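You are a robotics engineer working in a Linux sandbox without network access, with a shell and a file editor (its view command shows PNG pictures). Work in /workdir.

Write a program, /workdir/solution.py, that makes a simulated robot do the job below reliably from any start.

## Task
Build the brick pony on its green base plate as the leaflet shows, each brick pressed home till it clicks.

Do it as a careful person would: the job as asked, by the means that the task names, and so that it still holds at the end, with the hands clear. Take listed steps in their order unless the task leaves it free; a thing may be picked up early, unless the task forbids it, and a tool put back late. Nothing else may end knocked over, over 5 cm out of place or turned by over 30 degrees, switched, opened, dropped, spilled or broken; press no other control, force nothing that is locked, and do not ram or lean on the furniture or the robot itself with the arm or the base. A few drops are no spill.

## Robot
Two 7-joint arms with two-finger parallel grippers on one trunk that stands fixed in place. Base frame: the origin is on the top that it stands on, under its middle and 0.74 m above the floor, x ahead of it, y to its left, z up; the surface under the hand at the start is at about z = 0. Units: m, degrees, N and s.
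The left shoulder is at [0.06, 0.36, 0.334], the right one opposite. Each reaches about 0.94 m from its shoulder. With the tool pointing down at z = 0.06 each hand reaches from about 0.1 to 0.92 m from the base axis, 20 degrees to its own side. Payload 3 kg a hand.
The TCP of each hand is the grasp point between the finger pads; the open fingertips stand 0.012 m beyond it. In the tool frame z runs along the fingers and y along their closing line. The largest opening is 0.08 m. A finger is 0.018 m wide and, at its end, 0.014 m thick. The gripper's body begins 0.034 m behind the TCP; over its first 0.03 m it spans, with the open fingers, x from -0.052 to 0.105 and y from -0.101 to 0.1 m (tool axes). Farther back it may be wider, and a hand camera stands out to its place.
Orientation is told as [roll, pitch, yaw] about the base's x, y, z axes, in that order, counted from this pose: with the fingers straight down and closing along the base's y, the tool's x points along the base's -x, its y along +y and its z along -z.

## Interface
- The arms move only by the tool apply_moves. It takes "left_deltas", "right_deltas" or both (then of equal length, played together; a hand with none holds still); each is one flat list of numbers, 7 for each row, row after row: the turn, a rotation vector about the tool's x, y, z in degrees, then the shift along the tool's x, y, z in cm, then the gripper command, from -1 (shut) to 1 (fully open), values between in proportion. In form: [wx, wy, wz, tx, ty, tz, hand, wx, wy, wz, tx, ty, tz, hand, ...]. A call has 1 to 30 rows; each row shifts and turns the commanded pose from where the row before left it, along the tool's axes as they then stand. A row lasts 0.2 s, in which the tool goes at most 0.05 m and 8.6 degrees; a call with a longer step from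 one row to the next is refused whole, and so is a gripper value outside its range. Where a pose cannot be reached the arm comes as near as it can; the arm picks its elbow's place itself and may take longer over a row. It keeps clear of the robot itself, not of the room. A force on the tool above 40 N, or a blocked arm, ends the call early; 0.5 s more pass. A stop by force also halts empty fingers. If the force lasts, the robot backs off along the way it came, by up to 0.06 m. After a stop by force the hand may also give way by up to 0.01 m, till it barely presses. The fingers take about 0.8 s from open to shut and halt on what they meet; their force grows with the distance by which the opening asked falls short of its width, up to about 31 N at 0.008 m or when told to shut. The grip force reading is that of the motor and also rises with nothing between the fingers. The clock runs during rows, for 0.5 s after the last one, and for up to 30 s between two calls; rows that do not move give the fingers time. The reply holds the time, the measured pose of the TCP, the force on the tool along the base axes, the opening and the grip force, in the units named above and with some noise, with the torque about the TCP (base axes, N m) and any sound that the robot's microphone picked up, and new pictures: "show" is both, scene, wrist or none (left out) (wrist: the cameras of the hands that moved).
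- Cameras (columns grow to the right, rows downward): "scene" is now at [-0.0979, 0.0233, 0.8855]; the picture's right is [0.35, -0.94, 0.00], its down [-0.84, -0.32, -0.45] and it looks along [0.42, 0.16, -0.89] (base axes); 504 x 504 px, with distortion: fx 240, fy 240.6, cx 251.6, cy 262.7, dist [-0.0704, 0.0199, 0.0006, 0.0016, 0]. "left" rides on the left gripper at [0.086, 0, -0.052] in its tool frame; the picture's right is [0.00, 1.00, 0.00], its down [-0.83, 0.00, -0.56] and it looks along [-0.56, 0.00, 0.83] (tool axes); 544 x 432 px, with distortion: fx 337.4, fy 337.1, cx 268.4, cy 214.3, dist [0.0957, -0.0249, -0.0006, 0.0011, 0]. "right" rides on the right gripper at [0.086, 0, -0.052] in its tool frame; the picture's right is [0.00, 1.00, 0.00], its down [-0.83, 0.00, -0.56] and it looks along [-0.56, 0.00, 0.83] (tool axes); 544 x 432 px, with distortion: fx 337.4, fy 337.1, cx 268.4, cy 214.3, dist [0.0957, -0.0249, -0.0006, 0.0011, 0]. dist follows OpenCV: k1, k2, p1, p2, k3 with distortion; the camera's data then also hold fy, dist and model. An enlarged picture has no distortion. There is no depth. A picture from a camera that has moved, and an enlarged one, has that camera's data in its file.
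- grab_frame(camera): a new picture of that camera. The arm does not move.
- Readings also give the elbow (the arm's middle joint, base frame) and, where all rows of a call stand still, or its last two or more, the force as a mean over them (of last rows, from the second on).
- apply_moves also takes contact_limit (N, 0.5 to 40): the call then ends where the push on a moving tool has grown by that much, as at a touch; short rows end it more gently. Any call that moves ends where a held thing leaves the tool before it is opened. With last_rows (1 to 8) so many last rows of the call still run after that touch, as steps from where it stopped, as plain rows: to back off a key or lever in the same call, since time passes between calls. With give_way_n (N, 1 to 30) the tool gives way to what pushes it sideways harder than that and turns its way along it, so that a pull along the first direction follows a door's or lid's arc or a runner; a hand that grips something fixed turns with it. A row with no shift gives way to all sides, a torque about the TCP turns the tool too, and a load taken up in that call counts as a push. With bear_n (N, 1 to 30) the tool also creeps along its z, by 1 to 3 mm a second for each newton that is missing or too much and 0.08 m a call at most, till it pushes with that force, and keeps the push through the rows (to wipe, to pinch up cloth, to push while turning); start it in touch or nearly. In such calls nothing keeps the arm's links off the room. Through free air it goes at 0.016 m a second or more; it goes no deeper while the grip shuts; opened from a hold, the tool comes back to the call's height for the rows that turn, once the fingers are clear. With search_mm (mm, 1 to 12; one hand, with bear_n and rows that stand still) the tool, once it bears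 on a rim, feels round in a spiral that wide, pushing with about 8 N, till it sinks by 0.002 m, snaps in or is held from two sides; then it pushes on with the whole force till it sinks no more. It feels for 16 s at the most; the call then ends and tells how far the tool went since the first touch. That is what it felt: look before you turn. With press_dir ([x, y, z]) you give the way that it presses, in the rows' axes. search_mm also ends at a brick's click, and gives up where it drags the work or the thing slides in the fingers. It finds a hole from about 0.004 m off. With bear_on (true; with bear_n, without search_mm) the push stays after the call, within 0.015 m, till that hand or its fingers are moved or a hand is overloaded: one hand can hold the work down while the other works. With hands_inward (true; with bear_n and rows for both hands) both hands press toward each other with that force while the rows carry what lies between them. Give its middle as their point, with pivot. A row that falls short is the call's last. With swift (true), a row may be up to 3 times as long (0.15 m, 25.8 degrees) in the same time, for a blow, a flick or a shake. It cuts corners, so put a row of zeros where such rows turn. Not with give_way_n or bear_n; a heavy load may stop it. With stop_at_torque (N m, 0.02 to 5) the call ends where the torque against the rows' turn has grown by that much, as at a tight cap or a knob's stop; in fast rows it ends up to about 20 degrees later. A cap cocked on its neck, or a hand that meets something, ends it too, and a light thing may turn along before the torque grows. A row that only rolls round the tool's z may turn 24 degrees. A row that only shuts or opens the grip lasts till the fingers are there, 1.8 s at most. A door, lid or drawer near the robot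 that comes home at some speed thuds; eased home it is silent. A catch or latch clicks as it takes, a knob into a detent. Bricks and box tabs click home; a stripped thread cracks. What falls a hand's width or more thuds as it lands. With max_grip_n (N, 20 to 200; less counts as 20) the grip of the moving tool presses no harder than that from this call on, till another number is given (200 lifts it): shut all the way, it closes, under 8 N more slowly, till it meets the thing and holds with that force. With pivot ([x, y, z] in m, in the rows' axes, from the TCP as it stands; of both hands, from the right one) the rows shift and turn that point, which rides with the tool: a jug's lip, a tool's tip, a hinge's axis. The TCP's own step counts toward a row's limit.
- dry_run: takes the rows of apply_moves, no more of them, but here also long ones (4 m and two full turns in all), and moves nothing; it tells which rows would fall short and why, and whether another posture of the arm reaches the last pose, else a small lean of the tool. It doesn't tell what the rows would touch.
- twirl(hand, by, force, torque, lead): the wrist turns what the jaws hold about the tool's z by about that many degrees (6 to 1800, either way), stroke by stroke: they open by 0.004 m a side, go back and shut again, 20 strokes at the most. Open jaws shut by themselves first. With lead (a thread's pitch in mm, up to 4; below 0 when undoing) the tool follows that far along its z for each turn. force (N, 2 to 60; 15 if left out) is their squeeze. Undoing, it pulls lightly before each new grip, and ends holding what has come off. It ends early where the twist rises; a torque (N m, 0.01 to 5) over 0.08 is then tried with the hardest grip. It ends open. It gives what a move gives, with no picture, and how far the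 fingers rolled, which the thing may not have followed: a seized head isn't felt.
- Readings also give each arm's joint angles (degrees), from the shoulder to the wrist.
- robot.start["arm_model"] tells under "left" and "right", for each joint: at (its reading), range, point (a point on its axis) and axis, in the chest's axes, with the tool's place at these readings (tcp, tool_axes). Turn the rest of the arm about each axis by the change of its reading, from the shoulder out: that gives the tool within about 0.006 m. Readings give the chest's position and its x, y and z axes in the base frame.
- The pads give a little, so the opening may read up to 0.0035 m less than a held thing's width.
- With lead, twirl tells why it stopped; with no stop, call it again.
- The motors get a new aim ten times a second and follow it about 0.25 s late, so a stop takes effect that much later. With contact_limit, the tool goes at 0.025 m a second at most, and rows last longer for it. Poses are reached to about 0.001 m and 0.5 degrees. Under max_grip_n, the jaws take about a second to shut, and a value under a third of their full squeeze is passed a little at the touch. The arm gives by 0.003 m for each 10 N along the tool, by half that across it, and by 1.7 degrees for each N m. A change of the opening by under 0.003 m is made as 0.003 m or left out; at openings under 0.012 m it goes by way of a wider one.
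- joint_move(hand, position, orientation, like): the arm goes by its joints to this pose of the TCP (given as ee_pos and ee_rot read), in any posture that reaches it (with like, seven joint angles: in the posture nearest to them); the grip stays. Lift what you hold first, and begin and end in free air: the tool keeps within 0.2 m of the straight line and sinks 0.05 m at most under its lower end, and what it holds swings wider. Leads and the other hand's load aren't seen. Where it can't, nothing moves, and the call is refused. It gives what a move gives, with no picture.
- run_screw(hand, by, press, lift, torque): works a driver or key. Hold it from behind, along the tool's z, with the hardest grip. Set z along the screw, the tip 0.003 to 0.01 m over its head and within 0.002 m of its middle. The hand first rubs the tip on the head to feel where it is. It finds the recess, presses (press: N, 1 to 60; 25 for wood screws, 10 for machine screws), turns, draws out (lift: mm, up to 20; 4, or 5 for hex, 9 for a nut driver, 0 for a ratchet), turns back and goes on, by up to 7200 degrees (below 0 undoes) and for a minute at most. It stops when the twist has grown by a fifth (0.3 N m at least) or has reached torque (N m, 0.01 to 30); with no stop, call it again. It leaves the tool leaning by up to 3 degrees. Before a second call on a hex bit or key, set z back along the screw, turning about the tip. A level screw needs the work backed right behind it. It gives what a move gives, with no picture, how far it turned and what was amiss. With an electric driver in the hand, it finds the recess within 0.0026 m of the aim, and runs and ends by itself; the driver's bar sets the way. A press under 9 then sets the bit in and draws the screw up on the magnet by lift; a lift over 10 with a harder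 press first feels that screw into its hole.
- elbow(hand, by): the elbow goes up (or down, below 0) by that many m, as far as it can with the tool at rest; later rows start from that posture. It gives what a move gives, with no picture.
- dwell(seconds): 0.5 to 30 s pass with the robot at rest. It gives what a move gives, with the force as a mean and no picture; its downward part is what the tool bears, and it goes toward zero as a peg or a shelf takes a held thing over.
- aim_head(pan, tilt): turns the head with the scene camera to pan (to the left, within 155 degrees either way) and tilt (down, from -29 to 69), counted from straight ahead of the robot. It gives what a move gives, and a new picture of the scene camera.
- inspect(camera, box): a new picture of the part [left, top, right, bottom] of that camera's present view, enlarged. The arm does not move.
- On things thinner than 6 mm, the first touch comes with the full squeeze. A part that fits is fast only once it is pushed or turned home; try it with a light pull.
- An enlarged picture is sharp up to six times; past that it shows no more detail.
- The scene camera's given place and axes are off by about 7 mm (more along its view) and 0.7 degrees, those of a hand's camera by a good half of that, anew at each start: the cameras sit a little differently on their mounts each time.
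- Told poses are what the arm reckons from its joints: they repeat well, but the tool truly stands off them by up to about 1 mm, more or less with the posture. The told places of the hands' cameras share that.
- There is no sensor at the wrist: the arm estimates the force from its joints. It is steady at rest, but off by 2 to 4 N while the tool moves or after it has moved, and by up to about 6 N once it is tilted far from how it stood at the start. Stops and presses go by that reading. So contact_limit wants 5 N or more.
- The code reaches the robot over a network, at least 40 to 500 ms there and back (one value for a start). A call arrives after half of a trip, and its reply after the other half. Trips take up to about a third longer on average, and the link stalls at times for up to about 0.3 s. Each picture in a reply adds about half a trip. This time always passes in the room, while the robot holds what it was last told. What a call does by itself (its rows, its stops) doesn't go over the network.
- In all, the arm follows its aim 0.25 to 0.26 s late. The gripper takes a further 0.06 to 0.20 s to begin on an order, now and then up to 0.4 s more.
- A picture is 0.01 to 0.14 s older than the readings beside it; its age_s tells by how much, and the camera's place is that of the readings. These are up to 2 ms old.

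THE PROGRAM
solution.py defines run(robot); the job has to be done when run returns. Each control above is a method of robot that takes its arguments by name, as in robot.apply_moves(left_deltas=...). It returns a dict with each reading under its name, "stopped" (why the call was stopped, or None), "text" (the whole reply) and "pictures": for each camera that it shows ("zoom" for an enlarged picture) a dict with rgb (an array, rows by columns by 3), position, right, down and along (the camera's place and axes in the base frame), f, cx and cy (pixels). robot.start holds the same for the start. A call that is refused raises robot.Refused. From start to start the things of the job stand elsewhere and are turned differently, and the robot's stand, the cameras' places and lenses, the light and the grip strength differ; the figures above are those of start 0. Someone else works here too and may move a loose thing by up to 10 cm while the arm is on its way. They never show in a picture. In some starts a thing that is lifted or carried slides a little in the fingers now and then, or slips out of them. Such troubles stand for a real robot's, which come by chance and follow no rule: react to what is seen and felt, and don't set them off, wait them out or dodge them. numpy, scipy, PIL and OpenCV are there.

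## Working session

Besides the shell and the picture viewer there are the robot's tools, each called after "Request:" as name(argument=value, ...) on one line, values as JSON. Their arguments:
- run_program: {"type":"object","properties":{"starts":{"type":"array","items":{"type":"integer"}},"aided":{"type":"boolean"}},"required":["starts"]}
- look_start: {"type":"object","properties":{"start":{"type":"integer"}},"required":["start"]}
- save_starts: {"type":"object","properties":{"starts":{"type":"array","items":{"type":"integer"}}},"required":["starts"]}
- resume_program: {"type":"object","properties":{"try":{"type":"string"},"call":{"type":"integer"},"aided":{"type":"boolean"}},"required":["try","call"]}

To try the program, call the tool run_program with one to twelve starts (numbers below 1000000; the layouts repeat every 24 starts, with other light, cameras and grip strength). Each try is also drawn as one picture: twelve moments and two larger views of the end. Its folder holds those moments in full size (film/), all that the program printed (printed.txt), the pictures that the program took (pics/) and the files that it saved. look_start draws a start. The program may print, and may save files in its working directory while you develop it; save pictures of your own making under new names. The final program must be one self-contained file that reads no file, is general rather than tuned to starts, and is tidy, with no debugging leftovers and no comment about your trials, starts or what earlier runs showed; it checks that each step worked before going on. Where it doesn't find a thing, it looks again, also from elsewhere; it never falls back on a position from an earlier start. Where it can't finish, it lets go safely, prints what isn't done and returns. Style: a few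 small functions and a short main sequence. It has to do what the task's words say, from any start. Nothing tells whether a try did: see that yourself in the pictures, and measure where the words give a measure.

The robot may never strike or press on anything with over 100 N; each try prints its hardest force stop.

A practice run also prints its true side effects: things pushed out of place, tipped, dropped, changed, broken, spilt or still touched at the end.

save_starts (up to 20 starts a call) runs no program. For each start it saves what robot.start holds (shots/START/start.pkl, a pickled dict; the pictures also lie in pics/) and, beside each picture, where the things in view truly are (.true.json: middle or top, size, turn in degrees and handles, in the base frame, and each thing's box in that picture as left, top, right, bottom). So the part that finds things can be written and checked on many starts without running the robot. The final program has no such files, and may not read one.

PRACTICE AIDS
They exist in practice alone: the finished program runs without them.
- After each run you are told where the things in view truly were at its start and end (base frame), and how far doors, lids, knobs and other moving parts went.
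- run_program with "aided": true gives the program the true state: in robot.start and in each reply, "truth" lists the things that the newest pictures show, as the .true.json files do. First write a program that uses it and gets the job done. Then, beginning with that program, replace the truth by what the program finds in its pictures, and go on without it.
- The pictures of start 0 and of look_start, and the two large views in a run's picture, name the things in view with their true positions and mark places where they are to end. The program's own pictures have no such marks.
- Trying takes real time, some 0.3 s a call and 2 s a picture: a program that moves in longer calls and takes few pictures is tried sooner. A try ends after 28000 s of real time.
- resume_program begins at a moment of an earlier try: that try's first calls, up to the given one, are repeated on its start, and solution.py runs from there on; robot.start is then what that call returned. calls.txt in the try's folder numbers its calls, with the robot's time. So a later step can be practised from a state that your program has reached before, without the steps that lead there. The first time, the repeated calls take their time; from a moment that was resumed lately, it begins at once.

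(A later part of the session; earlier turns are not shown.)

```bash
cd /workdir && ls && grep -n -i -E "slide|bearing|slid|stopped" runs/039_start69/printed.txt | head -40
```

```text
a.txt
b.txt
build.sh
clean.py
dbg.py
det.pkl
e1.py
e2.py
e3.py
e30.py
e31.py
e4.py
e5.py
ed.py
exp_common.py
fake.py
finger.pkl
hard.txt
kin.py
last.py
layouts.pkl
leaf.pkl
maps.py
mot.py
old19
old20
old22
old23
old26
old33
old34
oracle.pkl
p_arm.py
p_bench.py
p_debug.py
p_find.py
p_leaf.py
p_look.py
p_plan.py
p_task.py
p_test.py
p_vision.py
pics
pts51.pkl
rect.py
resume.py
runs
shots
show.py
sol_a.py
solution.py
start0
t1.py
t10.py
t11.py
t12.py
t13.py
t14.py
t15.py
t16.py
t17.py
t18.py
t19.py
t2.py
t20.py
t21.py
t22.py
t23.py
t24.py
t25.py
t26.py
t27.py
t28.py
t29.py
t3.py
t30.py
t31.py
t32.py
t33.py
t34.py
t35.py
t36.py
t37.py
t38.py
t39.py
t4.py
t40.py
t41.py
t42.py
t43.py
t44.py
t45.py
t46.py
t47.py
t48.py
t49.py
t5.py
t50.py
t51.py
t52.py
t53.py
t54.py
t55.py
t56.py
t57.py
t58.py
t59.py
t6.py
t60.py
t61.py
t62.py
t63.py
t64.py
t65.py
t66.py
t67.py
t7.py
t8.py
t9.py
tools.py
tr.sh
v
x1.py
x2.py
x3.py
x4.py
x5.py
10:[12 104] slide left [179.13 -39.31  26.42   0.    15.     9.03] [0.08 0.01 0.  ]
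11:[12 171] bearing [179.4 -38.7  14.4   0.1  15.    8.7] [-3.37  1.83  9.64]
12:[12 172] told ['stopped in row 5 (left hand): the force on the tool passed its limit at 66 N (the readings are from after the stop); the commanded pose is now the measured one']
13:[12 172] slid [203.4 -36.4  14.2   0.1  15.2   8.7] [1.2 0.5 0.5]
197:[59 621] told ["stopped in row 11 (left hand): the force on the tool changed by as much as was asked; the commanded pose now lies on the row's line, as far along as the tool got"]
```

```bash
cd /workdir && cat p_task.py
```

```text
# ---------------------------------------------------------------- taking and setting down

# Hold is the pose of the hand from the piece; held is the pose of the piece in the hand, once the jaws have squared it.
Take = namedtuple("Take", "cost arm piece pose hold held joints opening")
# How far a hand may lean, and how far it then grips towards a piece's end.
GRIPS = [(0, 0), (15, 0), (28, 0), (38, 0), (-28, 0), (-28, -0.5), *itertools.product((46, 51, 56), (0, 0.5, 1))]


def grip_height(shape):
    return 0.018 if SHAPES[shape].height == BRICK else 0.0126


def lowest(lean):
    """How far a leaning hand reaches below its grasp point."""
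    return -apply(pose(pitch=lean), [(-0.009, 0, -0.012), (0.009, 0, -0.012), (0.053, 0, 0.045), (-0.11, 0, 0.054)])[:, 2].min()


def holds(step):
    """The poses of the hand, from the piece, in which its fingers find room where the piece goes."""
    yaws = {"peg": (90, 270), "round": range(0, 360, 30)}.get(step.shape, (0, 180))
    return np.array([pose((step.hold, 0, grip_height(step.shape)), yaw) for yaw in yaws])


def width(shape, hold):
    return np.ptp(apply(inv(hold), MODELS[shape].points)[:, 1])


def penalty(bench, arm, hand):
    """The cost of a pose of the hand that has led to trouble before, or that has the wrist behind the robot's post."""
    behind = 30 * max(0, -backed(hand, 0.2)[0, 3]) + 10 * (backed(hand, 0.2)[0, 3] < 0 > arm.sign * hand[1, 3])
    return behind + 10 * sum(other is arm and abs(hand - tried).max() < 0.03 for other, tried in bench.failed)


def direct_takes(bench, step, piece, things):
    """The ways to take a piece so that the same grip can press it into its place."""
    takes, opening = [], width(step.shape, holds(step)[0]) + 0.012
    for arm in bench.arms if piece.rest == 0 else ():
        puts = bench.plate @ step.slot @ holds(step)
        put, put_joints = bench.reach(arm, puts, back=(0.035, 0))
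        ways = [(T, i) for T in alike(piece) for i in np.flatnonzero(put > 0)]
        if ways:
            hands = np.array([T @ holds(step)[i] for T, i in ways])
            for (T, i), hand, slack, joints in zip(ways, hands, *bench.reach(arm, hands, things, opening)):
                if slack > 0.003 and not penalty(bench, arm, hand):
                    cost = norm(joints - put_joints[i]) + 0.5 * norm(joints - arm.joints) + 2 * arm.parked
                    cost += penalty(bench, arm, puts[i]) - 400 * min(slack, put[i], 0.01)
                    takes.append(Take(cost, arm, piece, T, holds(step)[i], inv(holds(step)[i]), joints, opening))
    return takes


def uprightness(shape, T):
    """1 for a piece that stands. The longest one cannot be gripped by its ends, and gets off its side only by way of an end."""
    return round(T[2, 2] - 0.6 * abs(T[2, 1]) * (shape == "2x6"), 1)


def release(piece):
    """The pose of the hand in which to let go of a held piece over the origin: one that has tumbled is tipped towards upright."""
    rest = RESTS[piece.shape][piece.rest].pose
    up = (rest @ inv(piece.pose))[2]
    now, turn = np.degrees(np.arctan2(-up[0], up[2])), 78 if abs(uprightness(piece.shape, rest)) < 0.5 else 90
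    leans = [now] + [lean for lean in (now + turn, now - turn) if -35 < lean < 64]
    lean = max(leans, key=lambda lean: uprightness(piece.shape, pose(pitch=lean) @ piece.pose))
    points = apply(pose(pitch=lean) @ piece.pose, MODELS[piece.shape].points)
    return pose(np.r_[-points.mean(0)[:2], max(lowest(lean), -points[:, 2].min())], 0, lean)


def loose_holds(piece):
    """The ways to grip a piece at all (leaning, askew or by its end), each as cost, hold and held."""
    shape, (rest, model, _) = SHAPES[piece.shape], RESTS[piece.shape][piece.rest]
    top, slope = model.points[:, 2].max(), shape.form == "slope" and piece.rest == 0
    for (lean, end), yaw in itertools.product(GRIPS, range(0, 360, 15)):
        period = 180 if slope else 90
        askew = 0 if shape.form == "round" and piece.rest < 2 else (yaw + period / 2) % period - period / 2
        height = max(lowest(lean) + 0.0006, top - 0.012 if piece.rest else grip_height(piece.shape))
        if abs(askew) <= 30 and (height < 0.016 or top > 0.012):
            along = end * (0.015 if np.ptp(apply(pose(yaw=askew - yaw), model.points)[:, 0]) > 0.028 else 0.004)
            hold, square = (inv(rest) @ pose((-0.004 * slope, 0, height), turn) @ pose((along, 0, 0), 0, lean) for turn in (yaw, yaw - askew))
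            left = release(replace(piece, pose=inv(square))) @ inv(square)
            if room(placed(hold[None], HAND), [solid(piece.shape, np.eye(4))])[0] > 0.001:
                fall = apply(left, MODELS[piece.shape].points)[:, 2].min()
                yield abs(lean) / 15 + abs(askew) / 10 + abs(end) + 200 * fall - 12 * uprightness(piece.shape, left), hold, inv(square)


def loose_takes(bench, piece, things):
    takes, ways = [], defaultdict(list)
    for cost, hold, held in loose_holds(piece):
        ways[round(width(piece.shape, hold) + 0.014, 2)].append((cost, hold, held))
    for (opening, some), arm in itertools.product(ways.items(), bench.arms):
        hands = np.array([piece.pose @ hold for _, hold, _ in some])
        for (cost, hold, held), hand, slack, joints in zip(some, hands, *bench.reach(arm, hands, things, opening)):
            if slack > 0 and opening <= 0.08:
                cost += penalty(bench, arm, hand) - 400 * min(slack, 0.01) + 6 * (slack < 0.002)
                takes.append(Take(cost, arm, piece, piece.pose, hold, held, joints, opening))
    return takes


def best(takes):
    return min(takes, key=lambda take: take.cost)


def colour_of(view, piece):
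    """The colour of a piece, among those that its shape comes in. Glare can make any of them look white."""
    seen = colour_map(view)[outline(view, piece.shape, piece.pose) & ~blind_parts(view)]
    shares = {colour: np.mean(seen == colour) / (4 if colour == "white" else 1) for colour in KINDS if piece.shape in KINDS[colour]}
    log("colours", {k: round(float(v), 2) for k, v in shares.items()})
    return max(shares, key=lambda colour: shares[colour] + 0.03 * (colour == piece.colour))


def approach(bench, take):
    log("pick", take.piece.colour, take.piece.shape, take.piece.rest, take.arm.side, mm(take.pose @ take.hold), "hold", mm(take.hold))
    bench.failed.append((take.arm, take.pose @ take.hold))
    take.arm.opening = take.opening
    bench.travel(take.arm, backed(take.pose @ take.hold), take.joints)


def seize(bench, take):
    """Come down on a piece, the last bit gently, then grip it and lift it."""
    arm, hand = take.arm, take.piece.pose @ take.hold
    arm.move(*(backed(hand, distance) for distance in (0.03, 0.004, 0.002, 0)), contact_limit=12)
    arm.grip(0)
    log("grip", arm.gap, mm(inv(hand) @ arm.pose), arm.force)
    bench.loose = [other for other in bench.loose if other is not take.piece]
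    if not 0.003 < arm.gap < take.opening - 0.005:
        raise Trouble(f"the fingers missed the {take.piece.colour} piece")
    arm.load = replace(take.piece, pose=pose((inv(arm.pose) @ hand)[:3, 3] * [1, 0, 1]) @ take.held)
    bench.failed.pop()
    arm.move(backed(arm.pose), stride=0.02)


def pick(bench, take):
    approach(bench, take)
    piece, view = take.piece, take.arm.look()
    if not sight_piece(view, piece, take.pose, 0.48 if piece.rest else 0.58):
        bench.loose.remove(piece)
        raise Trouble(f"the {piece.colour} piece is not where it was")
    colour, piece.colour = piece.colour, colour_of(view, piece)
    if colour != piece.colour or not take.arm.can_follow([piece.pose @ take.hold]):
        raise Trouble(f"the {piece.colour} piece has to be taken another way")
    seize(bench, take)


def free_spots(bench, things):
    """Places on the table, the roomiest first."""
    spots = np.array([(x, y, 0.01) for x in np.arange(0.18, 0.47, 0.02) for y in np.arange(-0.34, 0.35, 0.02)])
    free = room(np.c_[spots, np.zeros(len(spots))][:, None], things + bench.upright + FIXTURES)
    order = np.argsort(0.1 * norm(spots - [0.33, 0, 0], axis=1) - np.minimum(free, 0.07))
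    return spots[order[free[order] > 0.035]] * [1, 1, 0]


def parking_for(bench, arm, piece, things):
    """Where the hand can put down a held piece, if possible so that it can go straight to its place from there."""
    step = next(step for step in STEPS[len(bench.done):] + STEPS if kind(step) == kind(piece))
    spots = free_spots(bench, things)
    for some, margin in ((spots[:120:2], 0.006), (spots, 0.002)):
        hands = np.array([pose(spot, arm.bearing(spot) + turn) for spot in some for turn in (0, 35, -35, 70, -70)]) @ release(piece)
        slack, joints = bench.reach(arm, hands, things, width(piece.shape, inv(piece.pose)) + 0.016)
        good = [i for i in np.flatnonzero(slack > margin) if not penalty(bench, arm, hands[i])
                and room(corners(piece.shape, hands[i] @ piece.pose)[None], things)[0] > 0.012 + margin]
        if good:
            i = next((i for i in good[:60] if direct_takes(bench, step, replace(piece, pose=hands[i] @ piece.pose), things)), good[0])
            return hands[i], joints[i]
    raise Trouble("there is no room to set a piece down")


def set_down(bench, arm, avoid=()):
    piece = arm.load
    hand, joints = parking_for(bench, arm, piece, bench.things(steps=STEPS) + list(avoid))
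    log("set down", mm(hand), "piece", mm(hand @ piece.pose))
    bench.failed.append((arm, hand))
    bench.travel(arm, backed(hand), joints)
    arm.send(arm.rows([backed(hand, distance) for distance in np.linspace(0.012, 0, 7)]) + [STILL], contact_limit=12)
    short = norm((arm.pose - hand)[:3, 3])
    if short > 0.025:
        raise Trouble("the piece did not come down on the table")
    bench.failed.pop()
    arm.load = None
    arm.grip(arm.gap + 0.012)
    arm.move(backed(arm.pose), stride=0.02)
    if piece.score and not piece.rest and short < 0.004:
        return bench.loose.append(replace(piece, pose=level(hand @ piece.pose)))
    find_strays(bench, hand[:3, 3])
    if kind(piece) in missing(bench):
        raise Trouble(f"the {piece.colour} piece is not where it was set down")


def relay(bench, pieces, avoid=()):
    """Bring one of these pieces to a free spot from where it can be taken properly. If a neighbour or the plate is in the way, move that."""
    near = sorted(bench.loose, key=lambda other: norm((other.pose - pieces[0].pose)[:3, 3]))
    for group in (pieces, near[1:2], near[2:3]):
        takes = [take for piece in group for take in loose_takes(bench, piece, bench.things(piece))]
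        if takes:
            take = best(takes)
            pick(bench, take)
            return set_down(bench, take.arm, avoid)
        if not loose_takes(bench, pieces[0], bench.things()[len(bench.loose):]):
            break
    if avoid or norm((pieces[0].pose - bench.plate)[:3, 3]) > 0.2:
        raise Trouble(f"the {pieces[0].colour} piece is out of reach")
    move_plate(bench, pieces[:1])


def stray_takes(bench, colour, shape, points):
    """The ways to grip a piece of which only the room that it takes up is known, with nothing else between the fingers."""
    things, middle = bench.things(), np.median(points[:, 2])
    ways = [(lean, rise, along) for lean in (0, 15, -15, 28, -28, 38, 46) for along in (0, 0.007, -0.007)
            for rise in (-0.002, 0, 0.002, 0.004, 0.008, 0.012) if middle + rise > lowest(lean) and lean * along >= 0]
    for yaw, arm in itertools.product(range(0, 360, 15), bench.arms if ways else ()):
        low, high = np.percentile(apply(pose(yaw=-yaw), points), (2, 98), 0)
        piece = Found(colour, shape, pose(yaw=yaw) @ pose(np.r_[(low + high)[:2] / 2, low[2]]), 0)
        grips = np.array([pose((along, 0, middle - low[2] + rise), 0, lean) for lean, rise, along in ways])
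        for opening in high[1] - low[1] + np.array([0.02, 0.012]):
            slack, joints = bench.reach(arm, piece.pose @ grips, things, opening)
            slack = np.minimum(slack, room(placed(piece.pose @ grips, fingers(0)), things))
            for (lean, rise, along), hold, spare, posture in zip(ways, grips, slack, joints):
                if spare > 0 and opening <= 0.08:
                    cost = 600 * (high[1] - low[1] + rise + abs(along)) - 200 * (opening + min(spare, 0.004)) + abs(lean) / 15
                    yield Take(cost + penalty(bench, arm, piece.pose @ hold), arm, piece, piece.pose, hold, inv(hold), posture, opening)


def fish_out(bench, centre):
    """Find a missing piece that lies askew or on top of something near that point, and put it on the table."""
    views = list(looks_round(bench, centre, 0.17 + bench.height())) if missing(bench) else []
    for colour, shape in missing(bench) if len(views) > 1 else ():
        points = stray_points(bench, views, colour, centre)
        takes = list(stray_takes(bench, colour, shape, points)) if len(points) > 50 else []
        log("fish", colour, shape, len(views), len(points), len(points) and np.percentile(points, (2, 98), 0).ravel() * 1000, len(takes))
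        if takes:
            take = best(takes)
            approach(bench, take)
            take.arm.look()  #DBG
            seize(bench, take)
            take.arm.look()  #DBG
            return set_down(bench, take.arm)


# ---------------------------------------------------------------- making room

def workable(bench, plate):
    """For each arm and each step still to do, whether that arm can press the piece home with the plate there."""
    puts = [plate @ step.slot @ holds(step) for step in STEPS[len(bench.done):]]
    firsts = np.cumsum([0] + [len(each) for each in puts[:-1]])
    return np.array([np.maximum.reduceat(bench.reach(arm, np.concatenate(puts), back=(0.035, 0))[0], firsts) > 0.005
                     for arm in bench.arms])


def pushes(bench):
    """The ways in which shut fingers can press on the bare plate, each as (cost, arm, pose)."""
    spots = ((0, 0), (-0.03, 0), (0.03, 0), (0, -0.04), (0, 0.04), (-0.072, -0.032), (0.072, 0.032))
    ways = list(itertools.product((0, 15, 28, 38, 46), range(0, 360, 15), spots))
    hands = np.array([bench.plate @ pose((*spot, FLAT + STUD_H + lowest(lean) + 0.002), yaw, lean) for lean, yaw, spot in ways])
    pony = bench.things()[len(bench.loose) + 1:]
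    return [(lean / 15 + 30 * norm(spot) + penalty(bench, arm, hand) - 400 * min(slack, 0.01), arm, hand) for arm in bench.arms
            for (lean, _, spot), hand, slack in zip(ways, hands, bench.reach(arm, hands, pony, 0)[0]) if slack > 0.003]


def slides(bench, ways, shift, things):
    """Of these pushes, those that can go on sideways by that much, each with its posture."""
    for arm, some in itertools.groupby(ways, key=lambda way: way[1]):
        costs, _, hands = map(np.array, zip(*some))
        slack, joints = bench.reach(arm, hands, things, 0)
        for part in (0.2, 0.4, 0.6, 0.8, 1):
            good = slack > 0.003
            if good.any():
                there, posture = bench.reach(arm, pose(part * shift) @ hands[good], things, 0)
< truncated lines 267-305 >
... 1, 16)])
        gaps = room(placed(path, corners("base", np.eye(4))), FIXTURES + bench.upright + [solid(p.shape, p.pose) for p in shut_in])
        if gaps.min() > min(0.01, gaps[0] - 0.002) and all(norm((piece.pose - path[-1])[:3, 3]) > 0.21 for piece in shut_in):
            lane = [solid("base", T) for T in path[1:]]
            yield shift, lane, [p for p in bench.loose if p not in shut_in and room(corners(p.shape, p.pose)[None], lane)[0] < 0.012]


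def move_plate(bench, shut_in=()):
    """Clear a lane, and once it is clear, slide the plate along it to where the arms can work on it."""
    ways = pushes(bench)
    for shift, lane, blocking in sorted(lanes(bench, shut_in), key=lambda each: len(each[2]) + 10 * norm(each[0])):
        if workable(bench, pose(shift) @ bench.plate).all(1).sum() >= (1 if shut_in else 2):
            some = list(slides(bench, ways, shift, [solid(piece.shape, piece.pose) for piece in bench.loose if piece not in blocking]))
            if some and blocking:
                log("lane", shift, [(p.colour, p.shape) for p in blocking])
                return relay(bench, blocking, lane)
            if some:
                return slide_plate(bench, *min(some, key=lambda way: way[0])[1:], shift)
    raise Trouble("the plate cannot be moved to a better place")


def place_plate(bench):
    """Move the plate if it lies where some piece cannot be pressed home. True once it lies well."""
    return workable(bench, bench.plate).any(0).all() or move_plate(bench)


def clear_round_plate(bench):
    """Move a piece that the growing pony would shut in. True once there is none."""
    for piece in bench.loose:
        before = max((i for i, step in enumerate(STEPS) if kind(step) == kind(piece)), default=0)
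        if before and norm((piece.pose - bench.plate)[:3, 3]) < 0.2:
            later = bench.things(piece, STEPS[:before])
            if not direct_takes(bench, STEPS[before], piece, later) and not loose_takes(bench, piece, later):
                if loose_takes(bench, piece, bench.things(piece)):
                    return relay(bench, [piece])
    return True


# ---------------------------------------------------------------- building

IN_HAND = np.array([1, 1, 1, 0.005, 0.005, 0.03])
SWUNG = np.array([1, 1, 1, 0.005, 0.1, 0.03])
ON_PONY = np.array([1, 1, 1e-4, 0.002, 0.002, 0.003])
# Where to aim, in turn, from the measured seat (hand axes). Blur makes a held piece look a little too near to the camera.
AIMS = 0.0003 * np.array([(1, 0, 0), (1, 0, 0), (3, 0, 0), (-1, 0, 0), (1, 2, 0), (1, -2, 0), (4, 0, 0), (-2, 0, 0)])
# A piece that stops higher than this over its seat rides on top of the studs.
RIDING = 0.00355


def sight_held(bench, arm, view):
    """Measure the held piece, which may have slid or swung in the fingers."""
    model, turns, pony = MODELS[arm.load.shape], (0,) if arm.load.shape == "peg" else range(-4, 5, 2), bench.things()[-3:]
    slid, swung = ([arm.pose @ pose((0, 0, -0.002 * down), 0, swing) @ arm.load.pose
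                    for swing in swings for down in (0, 1, -1, 2, 3, 4)] for swings in ((0,), (5, -5, 12, -12)))
    T, shown = track(view, model, slid, 0.003, turns, IN_HAND, pony)
    if shown < 0.66:
        slack = SWUNG if abs(arm.load.pose[0, 0]) > 0.7 else SWUNG[[0, 1, 2, 4, 3, 5]]
        other, better = track(view, model, swung, 0.004, turns, slack, pony)
        log("swung?", other is not None and mm(inv(arm.pose) @ other @ inv(arm.load.pose)), "%.2f %.2f" % (better, shown))
        T, shown = (other, better) if better > shown + 0.1 else (T, shown)
    log("held", T is not None and mm(inv(arm.pose) @ T @ inv(arm.load.pose)), "%.2f" % shown)
    if shown < (0.4 if arm.load.shape == "peg" else 0.5):
        raise Trouble("the piece has slid too far in the fingers")
    arm.load.pose = inv(arm.pose) @ T


def has_slid(bench, arm, view):
    T = arm.pose @ arm.load.pose
    return (support(view, visible(view, MODELS[arm.load.shape], T, bench.things()[-3:]), T) - 0.35).sum() < 0


def sight_seat(bench, arm, view, step, lifts=(0,)):
    """The pose that the held piece is to take, from the bricks round its place."""
    pony, held = bench.pony(), MODELS[arm.load.shape].solids @ inv(arm.pose @ arm.load.pose)
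    plate, shown = track(view, pony, [raised(bench.plate, lift) for lift in lifts], 0.005, (-1, 0, 1), NEARLY_FLAT, held)
    bench.plate_known = shown > 0.55
    if not bench.plate_known:
        log("plate", plate is not None and mm(inv(bench.plate) @ plate), "%.2f" % shown)
        raise Trouble("the pony is not where it was")
    near = moved(pony, inv(step.slot))
    seat, close = track(view, part_of(near, norm(near.points, axis=1) < 0.045), [plate @ step.slot], 0.003, (0,), ON_PONY, held)
    log("plate", mm(inv(bench.plate) @ plate), "%.2f" % shown, "near", seat is not None and mm(inv(plate @ step.slot) @ seat)[[0, 1, 5]], "%.2f" % close)
    bench.plate = level(plate)
    return seat if close > 0.5 else plate @ step.slot


def line_up(arm, goal):
    """Bring the held piece as near to a pose as the arm's finest steps allow."""
    for tries_left in (3, 2, 1, 0):
        piece = arm.pose @ arm.load.pose
        miss, turn = (goal - piece)[:3, 3], yaw_of(inv(piece) @ goal) * (arm.load.shape != "peg")
        if not tries_left or abs(miss).max() < 0.0006 and abs(turn) < 0.35:
            log("  miss", 3 - tries_left, miss * 1000, "%.2f" % turn, mm(inv(goal) @ piece)[3:5], arm.force)
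            return
        arm.shift(miss.round(3), round(2 * turn) / 2)


def press(bench, arm, seat, limit, share=1):
    """Set the held piece on its studs and push, easing off sideways, till it clicks. Gives how high it then stands.
    The push ends at the limit, or at that share of it while the piece rides on top of the studs."""
    line_up(arm, raised(seat, STUD_H + 0.002))
    push, at_rest = np.array([0, 0, -0.004]), arm.force
    for _ in range(16):
        stopped = arm.shift(push.round(3))["stopped"]
        height, force = (inv(seat) @ arm.pose @ arm.load.pose)[2, 3], arm.force - at_rest
        allowed = share * limit if height > RIDING else limit + 4 * (height < 0.0018)
        spare = min(allowed - force[2], 34 - arm.force[2])
        log("  push", mm(inv(seat) @ arm.pose @ arm.load.pose), force)
        if stopped or spare < 0 or height < -0.003 or bench.unclicked() < 0 and height < 0.0015:
            break
        askew = force[2] > 6 and norm(force[:2]) > 2.7
        push = 0.001 * np.r_[force[:2] / norm(force[:2]) if askew else (0, 0), -2 if spare > 8 else -1]
    return height


def ease(arm):
    """Take the push off, as far as the arm has given under it."""
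    arm.shift(np.array([0, 0, max(0, arm.force[2] - 3) * 0.0003]))


def aside(step):
    """A small shift of a step's piece, away from the piece before it."""
    towards = inv(step.slot) @ STEPS[STEPS.index(step) - 1].slot
    return pose(-0.002 * np.sign(towards[:3, 3].round(3)) * [1, 1, 0] * (abs(towards[2, 3]) < 0.001))


def lift_off(bench, arm, step, seat, height):
    """Raise a piece that has stopped at that height without a click. Gives a new view and the seat as it shows there,
    or no seat if the piece sticks to the pony."""
    ease(arm)
    if abs(height - STUD_H) < (0.0018 if step.shape == "peg" else 0.0012):
        sight = (arm.camera - arm.load.pose)[:3, 3]
        arm.load.pose = pose(sight * (STUD_H - height) / sight[2]) @ arm.load.pose
    arm.move(raised(seat, STUD_H + 0.003) @ inv(arm.load.pose))
    view = arm.look()
    try:
        seen = sight_seat(bench, arm, view, step, (0, 0.003, 0.006))
    except Trouble:
        if height > RIDING:
            raise
        return view, None
    rise = seen[2, 3] - seat[2, 3]
    return view, raised(seen, -rise) if rise < 0.002 else None


def seat_piece(bench, arm, step):
    """Try round the step's place, a little harder each time, till the held piece has clicked or sticks there."""
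    view, clicks = arm.look(), bench.sounds["click"]
    seat = sight_seat(bench, arm, view, step)
    for attempt, aim in enumerate(AIMS):
        if has_slid(bench, arm, view):
            sight_held(bench, arm, view)
        height = press(bench, arm, pose(arm.pose[:3, :3] @ aim) @ seat, step.force * 1.04 ** attempt, min(1, 0.45 + 0.15 * attempt))
        if height < 0.0015 and bench.sounds["click"] > clicks:
            return
        view, seen = lift_off(bench, arm, step, seat, height)
        if seen is None:
            return press(bench, arm, seat, step.force + 8)
        if bench.unclicked() > bench.silent:
            raise Trouble("a joint has popped")
        seat = seen
    raise Trouble("the piece did not click")


def mount(bench, arm, step):
    """Bring the held piece over its place, measure both, press it home and let go."""
    bench.failed.append((arm, bench.plate @ step.slot @ inv(arm.load.pose)))
    bench.travel(arm, raised(bench.plate @ step.slot @ aside(step), 0.032) @ inv(arm.load.pose))
    view = arm.look()
    sight_held(bench, arm, view)
    seat = sight_seat(bench, arm, view, step)
    arm.move(*(raised(seat @ aside(step), height) @ inv(arm.load.pose) for height in (0.028, STUD_H + 0.003)), contact_limit=10)
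    seat_piece(bench, arm, step)
    bench.failed.pop()
    bench.done.append(step)
    arm.load = None
    ease(arm)
    log("seen", bench.unclicked(), arm.force)
    arm.grip(arm.gap + 0.01)
    arm.move(raised(arm.pose, 0.04), stride=0.02)


def build(bench, step):
    """Fetch a step's piece and press it home, or bring it nearer if that needs another grip. True once it is on and all is tight."""
    mend(bench)
    if step in bench.done:
        return True
    log("=== step", len(bench.done), step.colour, step.shape)
    pieces = [piece for piece in bench.loose if kind(piece) == kind(step)]
    if not pieces:
        raise Trouble(f"no {step.colour} {step.shape} is to be seen")
    note_leaflet(bench, scene_picture(bench), bench.leaflet)
    pieces = sorted(pieces, key=lambda piece: piece.score)[surplus(bench)[kind(step)]:]
    pieces = [piece for piece in pieces if piece.score > 0.4 * pieces[-1].score]
    takes = [take for piece in pieces for take in direct_takes(bench, step, piece, bench.things(piece))]
    if not takes:
        return relay(bench, pieces)
    take = best(takes)
    pick(bench, take)
    mount(bench, take.arm, step)


def press_again(bench, step):
    """Press with shut fingers on whatever stands over a step's piece, giving way sideways, till something clicks."""
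    spot, turns = step.slot @ pose((step.hold, 0, 0)), list(itertools.product(range(0, 360, 30), (0, -12, 12, -24, 24, 38)))
    points = apply(inv(spot), bench.pony().points)
    top = points[(abs(points[:, :2]) < (0.007, 0.014)).all(1), 2].max() + 0.005
    hands = np.array([bench.plate @ spot @ pose((0, 0, top + lowest(lean)), yaw, lean) for yaw, lean in turns])
    spare = room(placed(hands, HAND), bench.things())
    costs = [abs(lean) / 12 + (yaw % 180 > 0) for yaw, lean in turns] - 300 * np.minimum(spare, 0.016)
    ways = [(costs[i] + 2 * arm.parked + penalty(bench, arm, hands[i]) - 1000 * min(slack, 0.004), arm, hands[i], joints) for arm in bench.arms
            for i, (slack, joints) in enumerate(zip(*bench.reach(arm, hands, bench.things(), 0, (0.03, 0)))) if slack > 0 and spare[i] > 0.008]
    log("again", step.colour, step.shape, mm(step.slot)[:3], len(ways), bench.unclicked())
    if ways:
        _, arm, hand, joints = min(ways, key=lambda way: way[0])
        arm.opening = 0
        bench.travel(arm, backed(hand, 0.03), joints)
        touch_down(arm, hand)
        for share in (0.5, 0.75, 1):
            stopped = bear(arm, [STILL] * 12, share * min(step.force, 26), give_way_n=1)["stopped"]
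            log("borne", mm(inv(hand) @ arm.pose), arm.force, bench.unclicked())
            if stopped or bench.unclicked() <= bench.silent:
                break
        arm.shift(np.array([0, 0, 0.015]))
        arm.move(raised(hand, 0.035))


def mend(bench):
    """If a joint has popped or not clicked, press on the pony till it does: on the nearer leg, the top pieces, the other leg."""
    top = [step for step in bench.done[::-1] if step.slot[2, 3] == bench.height()]
    legs = sorted(LEGS, key=lambda leg: norm((leg.slot - top[0].slot)[:2, 3])) if bench.height() > 2 * BRICK else []
    for step in legs[:1] + top + legs[1:]:
        if bench.unclicked() > bench.silent:
            press_again(bench, step)
    bench.silent = max(0, bench.unclicked())


def check_pony(bench):
    if bench.unclicked() > 0:
        print("Perhaps not done: a joint was pressed again but was not heard to click")
    if not any(note_plate(bench, view) for view in itertools.islice(close_looks(bench, bench.plate[:3, 3], 0.26), 2)):
        print("Not done: the pony does not look as the leaflet shows it")
    return True


def recover(bench):
    """Back off, put down what is still held, and find what has gone missing."""
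    arm = min(bench.arms, key=lambda arm: arm.parked)
    near = arm.pose[:3, 3]
    arm.send([STILL] * 3)
    if not arm.load:
        arm.grip(arm.gap + 0.012)
    arm.send(arm.rows([backed(arm.pose, 0.04 * (near[2] < 0.22))], 0.02) + [STILL])
    arm.look()  #DBG
    if arm.load and not bench.plate_known:
        find_plate(bench, near, [arm])
    if arm.load:
        set_down(bench, arm)
    if bench.plate is not None:
        find_strays(bench, near)
        find_plate(bench, near, bench.arms)
        fish_out(bench, bench.plate[:3, 3])
        find_pieces(bench, far_looks(bench, near, bench.arms))
        fish_out(bench, near * [1, 1, 0])


def persist(bench, job, *arguments):
    """Go on with a job till it is done, recovering from what goes wrong on the way."""
    trouble, troubles = None, 0
    for _ in range(20):
        try:
            if trouble:
                recover(bench)
            if job(bench, *arguments):
                return
            trouble = None
        except (Trouble, bench.robot.Refused) as error:
            log("TROUBLE", error)
            trouble, troubles = error, troubles + 1
            if troubles == 5: raise  #DBG
            if troubles == 8:
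                raise
    raise Trouble("the pieces could not be brought into a good position")


def run(robot):
    bench = Bench(robot)
    BENCH.append(bench)  #DBG
    try:
        persist(bench, survey)
        persist(bench, place_plate)
        persist(bench, clear_round_plate)
        for step in STEPS:
            persist(bench, build, step)
        persist(bench, check_pony)
    except (Trouble, robot.Refused) as trouble:
        print(f"Not done: the last {len(STEPS) - len(bench.done)} pieces, because {trouble}")
    for arm in bench.arms:
        with contextlib.suppress(Trouble, robot.Refused):
            if arm.load:
                set_down(bench, arm)
            if not arm.parked:
                bench.park(arm)
    print("done", len(bench.done), bench.unclicked(), "." * 2350)  #DBG
```

```bash
cd /workdir && sed -n 255,312p p_task.py && sed -n 1,22p runs/039_start69/printed.txt | cut -c1-250
```

```text
            for (lean, _, spot), hand, slack in zip(ways, hands, bench.reach(arm, hands, pony, 0)[0]) if slack > 0.003]


def slides(bench, ways, shift, things):
    """Of these pushes, those that can go on sideways by that much, each with its posture."""
    for arm, some in itertools.groupby(ways, key=lambda way: way[1]):
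        costs, _, hands = map(np.array, zip(*some))
        slack, joints = bench.reach(arm, hands, things, 0)
        for part in (0.2, 0.4, 0.6, 0.8, 1):
            good = slack > 0.003
            if good.any():
                there, posture = bench.reach(arm, pose(part * shift) @ hands[good], things, 0)
                slack[good] = np.where(abs(posture - joints[good])[:, 6] < 2, np.minimum(slack[good], there), -1)
        yield from ((cost - 200 * min(gap, 0.015), arm, hand, posture) for cost, hand, posture, gap in zip(costs, hands, joints, slack) if gap > 0.003)


def touch_down(arm, hand):
    """Go to that pose, then down, a millimetre at a time, till the fingers touch something."""
    arm.move(hand, contact_limit=8)
    at_rest = arm.force[2]
    for _ in range(12):
        if arm.force[2] < at_rest + 3.5:
            arm.shift(np.array([0, 0, -0.001]))


def bear(arm, rows, force, **options):
    """Follow these rows while pushing straight down with that force."""
    return arm.send(rows, bear_n=force, press_dir=(-arm.pose[2, :3] * TO_TOOL).tolist(), **options)


def slide_plate(bench, arm, hand, joints, shift):
    log("slide", arm.side, mm(hand), shift)
    bench.failed.append((arm, hand))
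    arm.opening = 0
    bench.travel(arm, backed(hand), joints)
    touch_down(arm, hand)
    bear(arm, [STILL] * 5, 10)
    start, bench.plate_known = arm.pose, False
    log("bearing", mm(start), arm.force)
    bear(arm, arm.rows([pose(shift) @ start], 0.01), 10)
    log("slid", mm(arm.pose), arm.force)
    bench.plate = pose((arm.pose - start)[:3, 3] * [1, 1, 0]) @ bench.plate
    arm.shift(np.array([0, 0, 0.02]))
    find_plate(bench, hand[:3, 3], bench.arms)


def lanes(bench, shut_in):
    """The lanes along which the plate can go to an open place, well away from these pieces: shift, room taken, pieces in it."""
    for x, y in itertools.product(np.arange(0.2, 0.43, 0.03), np.arange(-0.24, 0.25, 0.03)):
        shift = np.r_[x, y, 0] - bench.plate[:3, 3]
        path = np.array([pose(part * shift) @ bench.plate for part in np.linspace(0, 1, 16)])
        gaps = room(placed(path, corners("base", np.eye(4))), FIXTURES + bench.upright + [solid(p.shape, p.pose) for p in shut_in])
        if gaps.min() > min(0.01, gaps[0] - 0.002) and all(norm((piece.pose - path[-1])[:3, 3]) > 0.21 for piece in shut_in):
            lane = [solid("base", T) for T in path[1:]]
            yield shift, lane, [p for p in bench.loose if p not in shut_in and room(corners(p.shape, p.pose)[None], lane)[0] < 0.012]


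def move_plate(bench, shut_in=()):
[0 7] elbow 0.011 [-48.5 -40.4 -22.3] [-58.  -38.5 -14.5] [-75.14 -37.36  -0.  ] [0.07 0.12 0.  ] 1.1
[0 17] elbow 0.030 [-34.6 -45.4 -33. ] [-56.9 -38.9 -15.4] [-75.16 -37.31  -0.  ] [ 0.12  0.07 -0.1 ] 1.4
[1 17] LEAFLET [524.  -37.    0.    0.    0.   -1.5]
[6 44] pads left [(array([ 4.63,  2.73, -4.19,  0.07,  0.01, -0.05]), 0.71), (array([ 4.65,  2.74, -4.16,  0.09,  0.  , -0.05]), 0.83), (array([ 4.58,  2.82, -4.15,  0.11,  0.  , -0.07]), 0.9), (array([ 4.68,  2.73, -4.25,  0.14, -0.01, -0.09]), 0.95
[6 44] plate seen [179.18 -39.21  -0.88  -0.53  -0.37   8.77] 0.7273930009835657 0.7269795653495802
[11 88] pads right [(array([-0.65,  4.95,  5.82, -0.02, -0.02,  0.04]), 0.91), (array([-0.67,  4.93,  5.86, -0.02, -0.01,  0.01]), 0.83), (array([-0.64,  4.95,  5.78, -0.01, -0.01,  0.02]), 0.85), (array([-0.68,  4.93,  5.88,  0.  , -0.01,  0.  ]), 0
[12 104] plate seen [179.13 -39.31  -0.24  -0.13  -0.14   9.03] 0.8380891406670423 0.838235556582727
[12 104] loose 20 [('white', '2x6', 118), ('white', '2x3', 69), ('blue', '2x2', 65), ('brown', '2x2', 65), ('white', '2x2', 63), ('white', '2x2', 60), ('brown', '2x2', 58), ('white', '2x3', 57), ('white', '2x2', 55), ('pink', 'plate', 55), ('pink', '
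[12 104] LEAFLET [525.   -47.     0.     0.     0.    -2.25]
[12 104] slide left [179.13 -39.31  26.42   0.    15.     9.03] [0.08 0.01 0.  ]
[12 171] bearing [179.4 -38.7  14.4   0.1  15.    8.7] [-3.37  1.83  9.64]
[12 172] told ['stopped in row 5 (left hand): the force on the tool passed its limit at 66 N (the readings are from after the stop); the commanded pose is now the measured one']
[12 172] slid [203.4 -36.4  14.2   0.1  15.2   8.7] [1.2 0.5 0.5]
[13 183] plate seen [290.64 -18.45   0.26  -0.51  -0.11   8.93] 0.9143525762640909 0.9142434799142528
[13 183] === step 0 red round
[14 183] pick red round 0 left [445.04 -31.2   18.     0.    -0.   -38.41] hold [  0.   0.  18.   0.   0. -90.]
[15 192] piece [ 0.25  0.79  0.   -0.    0.    0.26] 0.84
[15 192] colours {'red': 0.89, 'orange': 0.0}
[15 196] grip 0.0307 [ 0.04  0.31 -0.6   0.    0.    0.45] [0.12 0.54 0.55]
[16 202] held [-0.31  0.08  0.31  0.09  0.09 -0.44] 0.76
[16 202] plate [-0.33  0.32  0.58 -0.4  -0.16 -0.01] 0.91 near [-0.01  0.02  0.03] 0.90
[17 204] plate [ 0.1   0.09  0.65 -0.3  -0.13  0.08] 0.83 near [-0.04  0.04  0.01] 0.80
```

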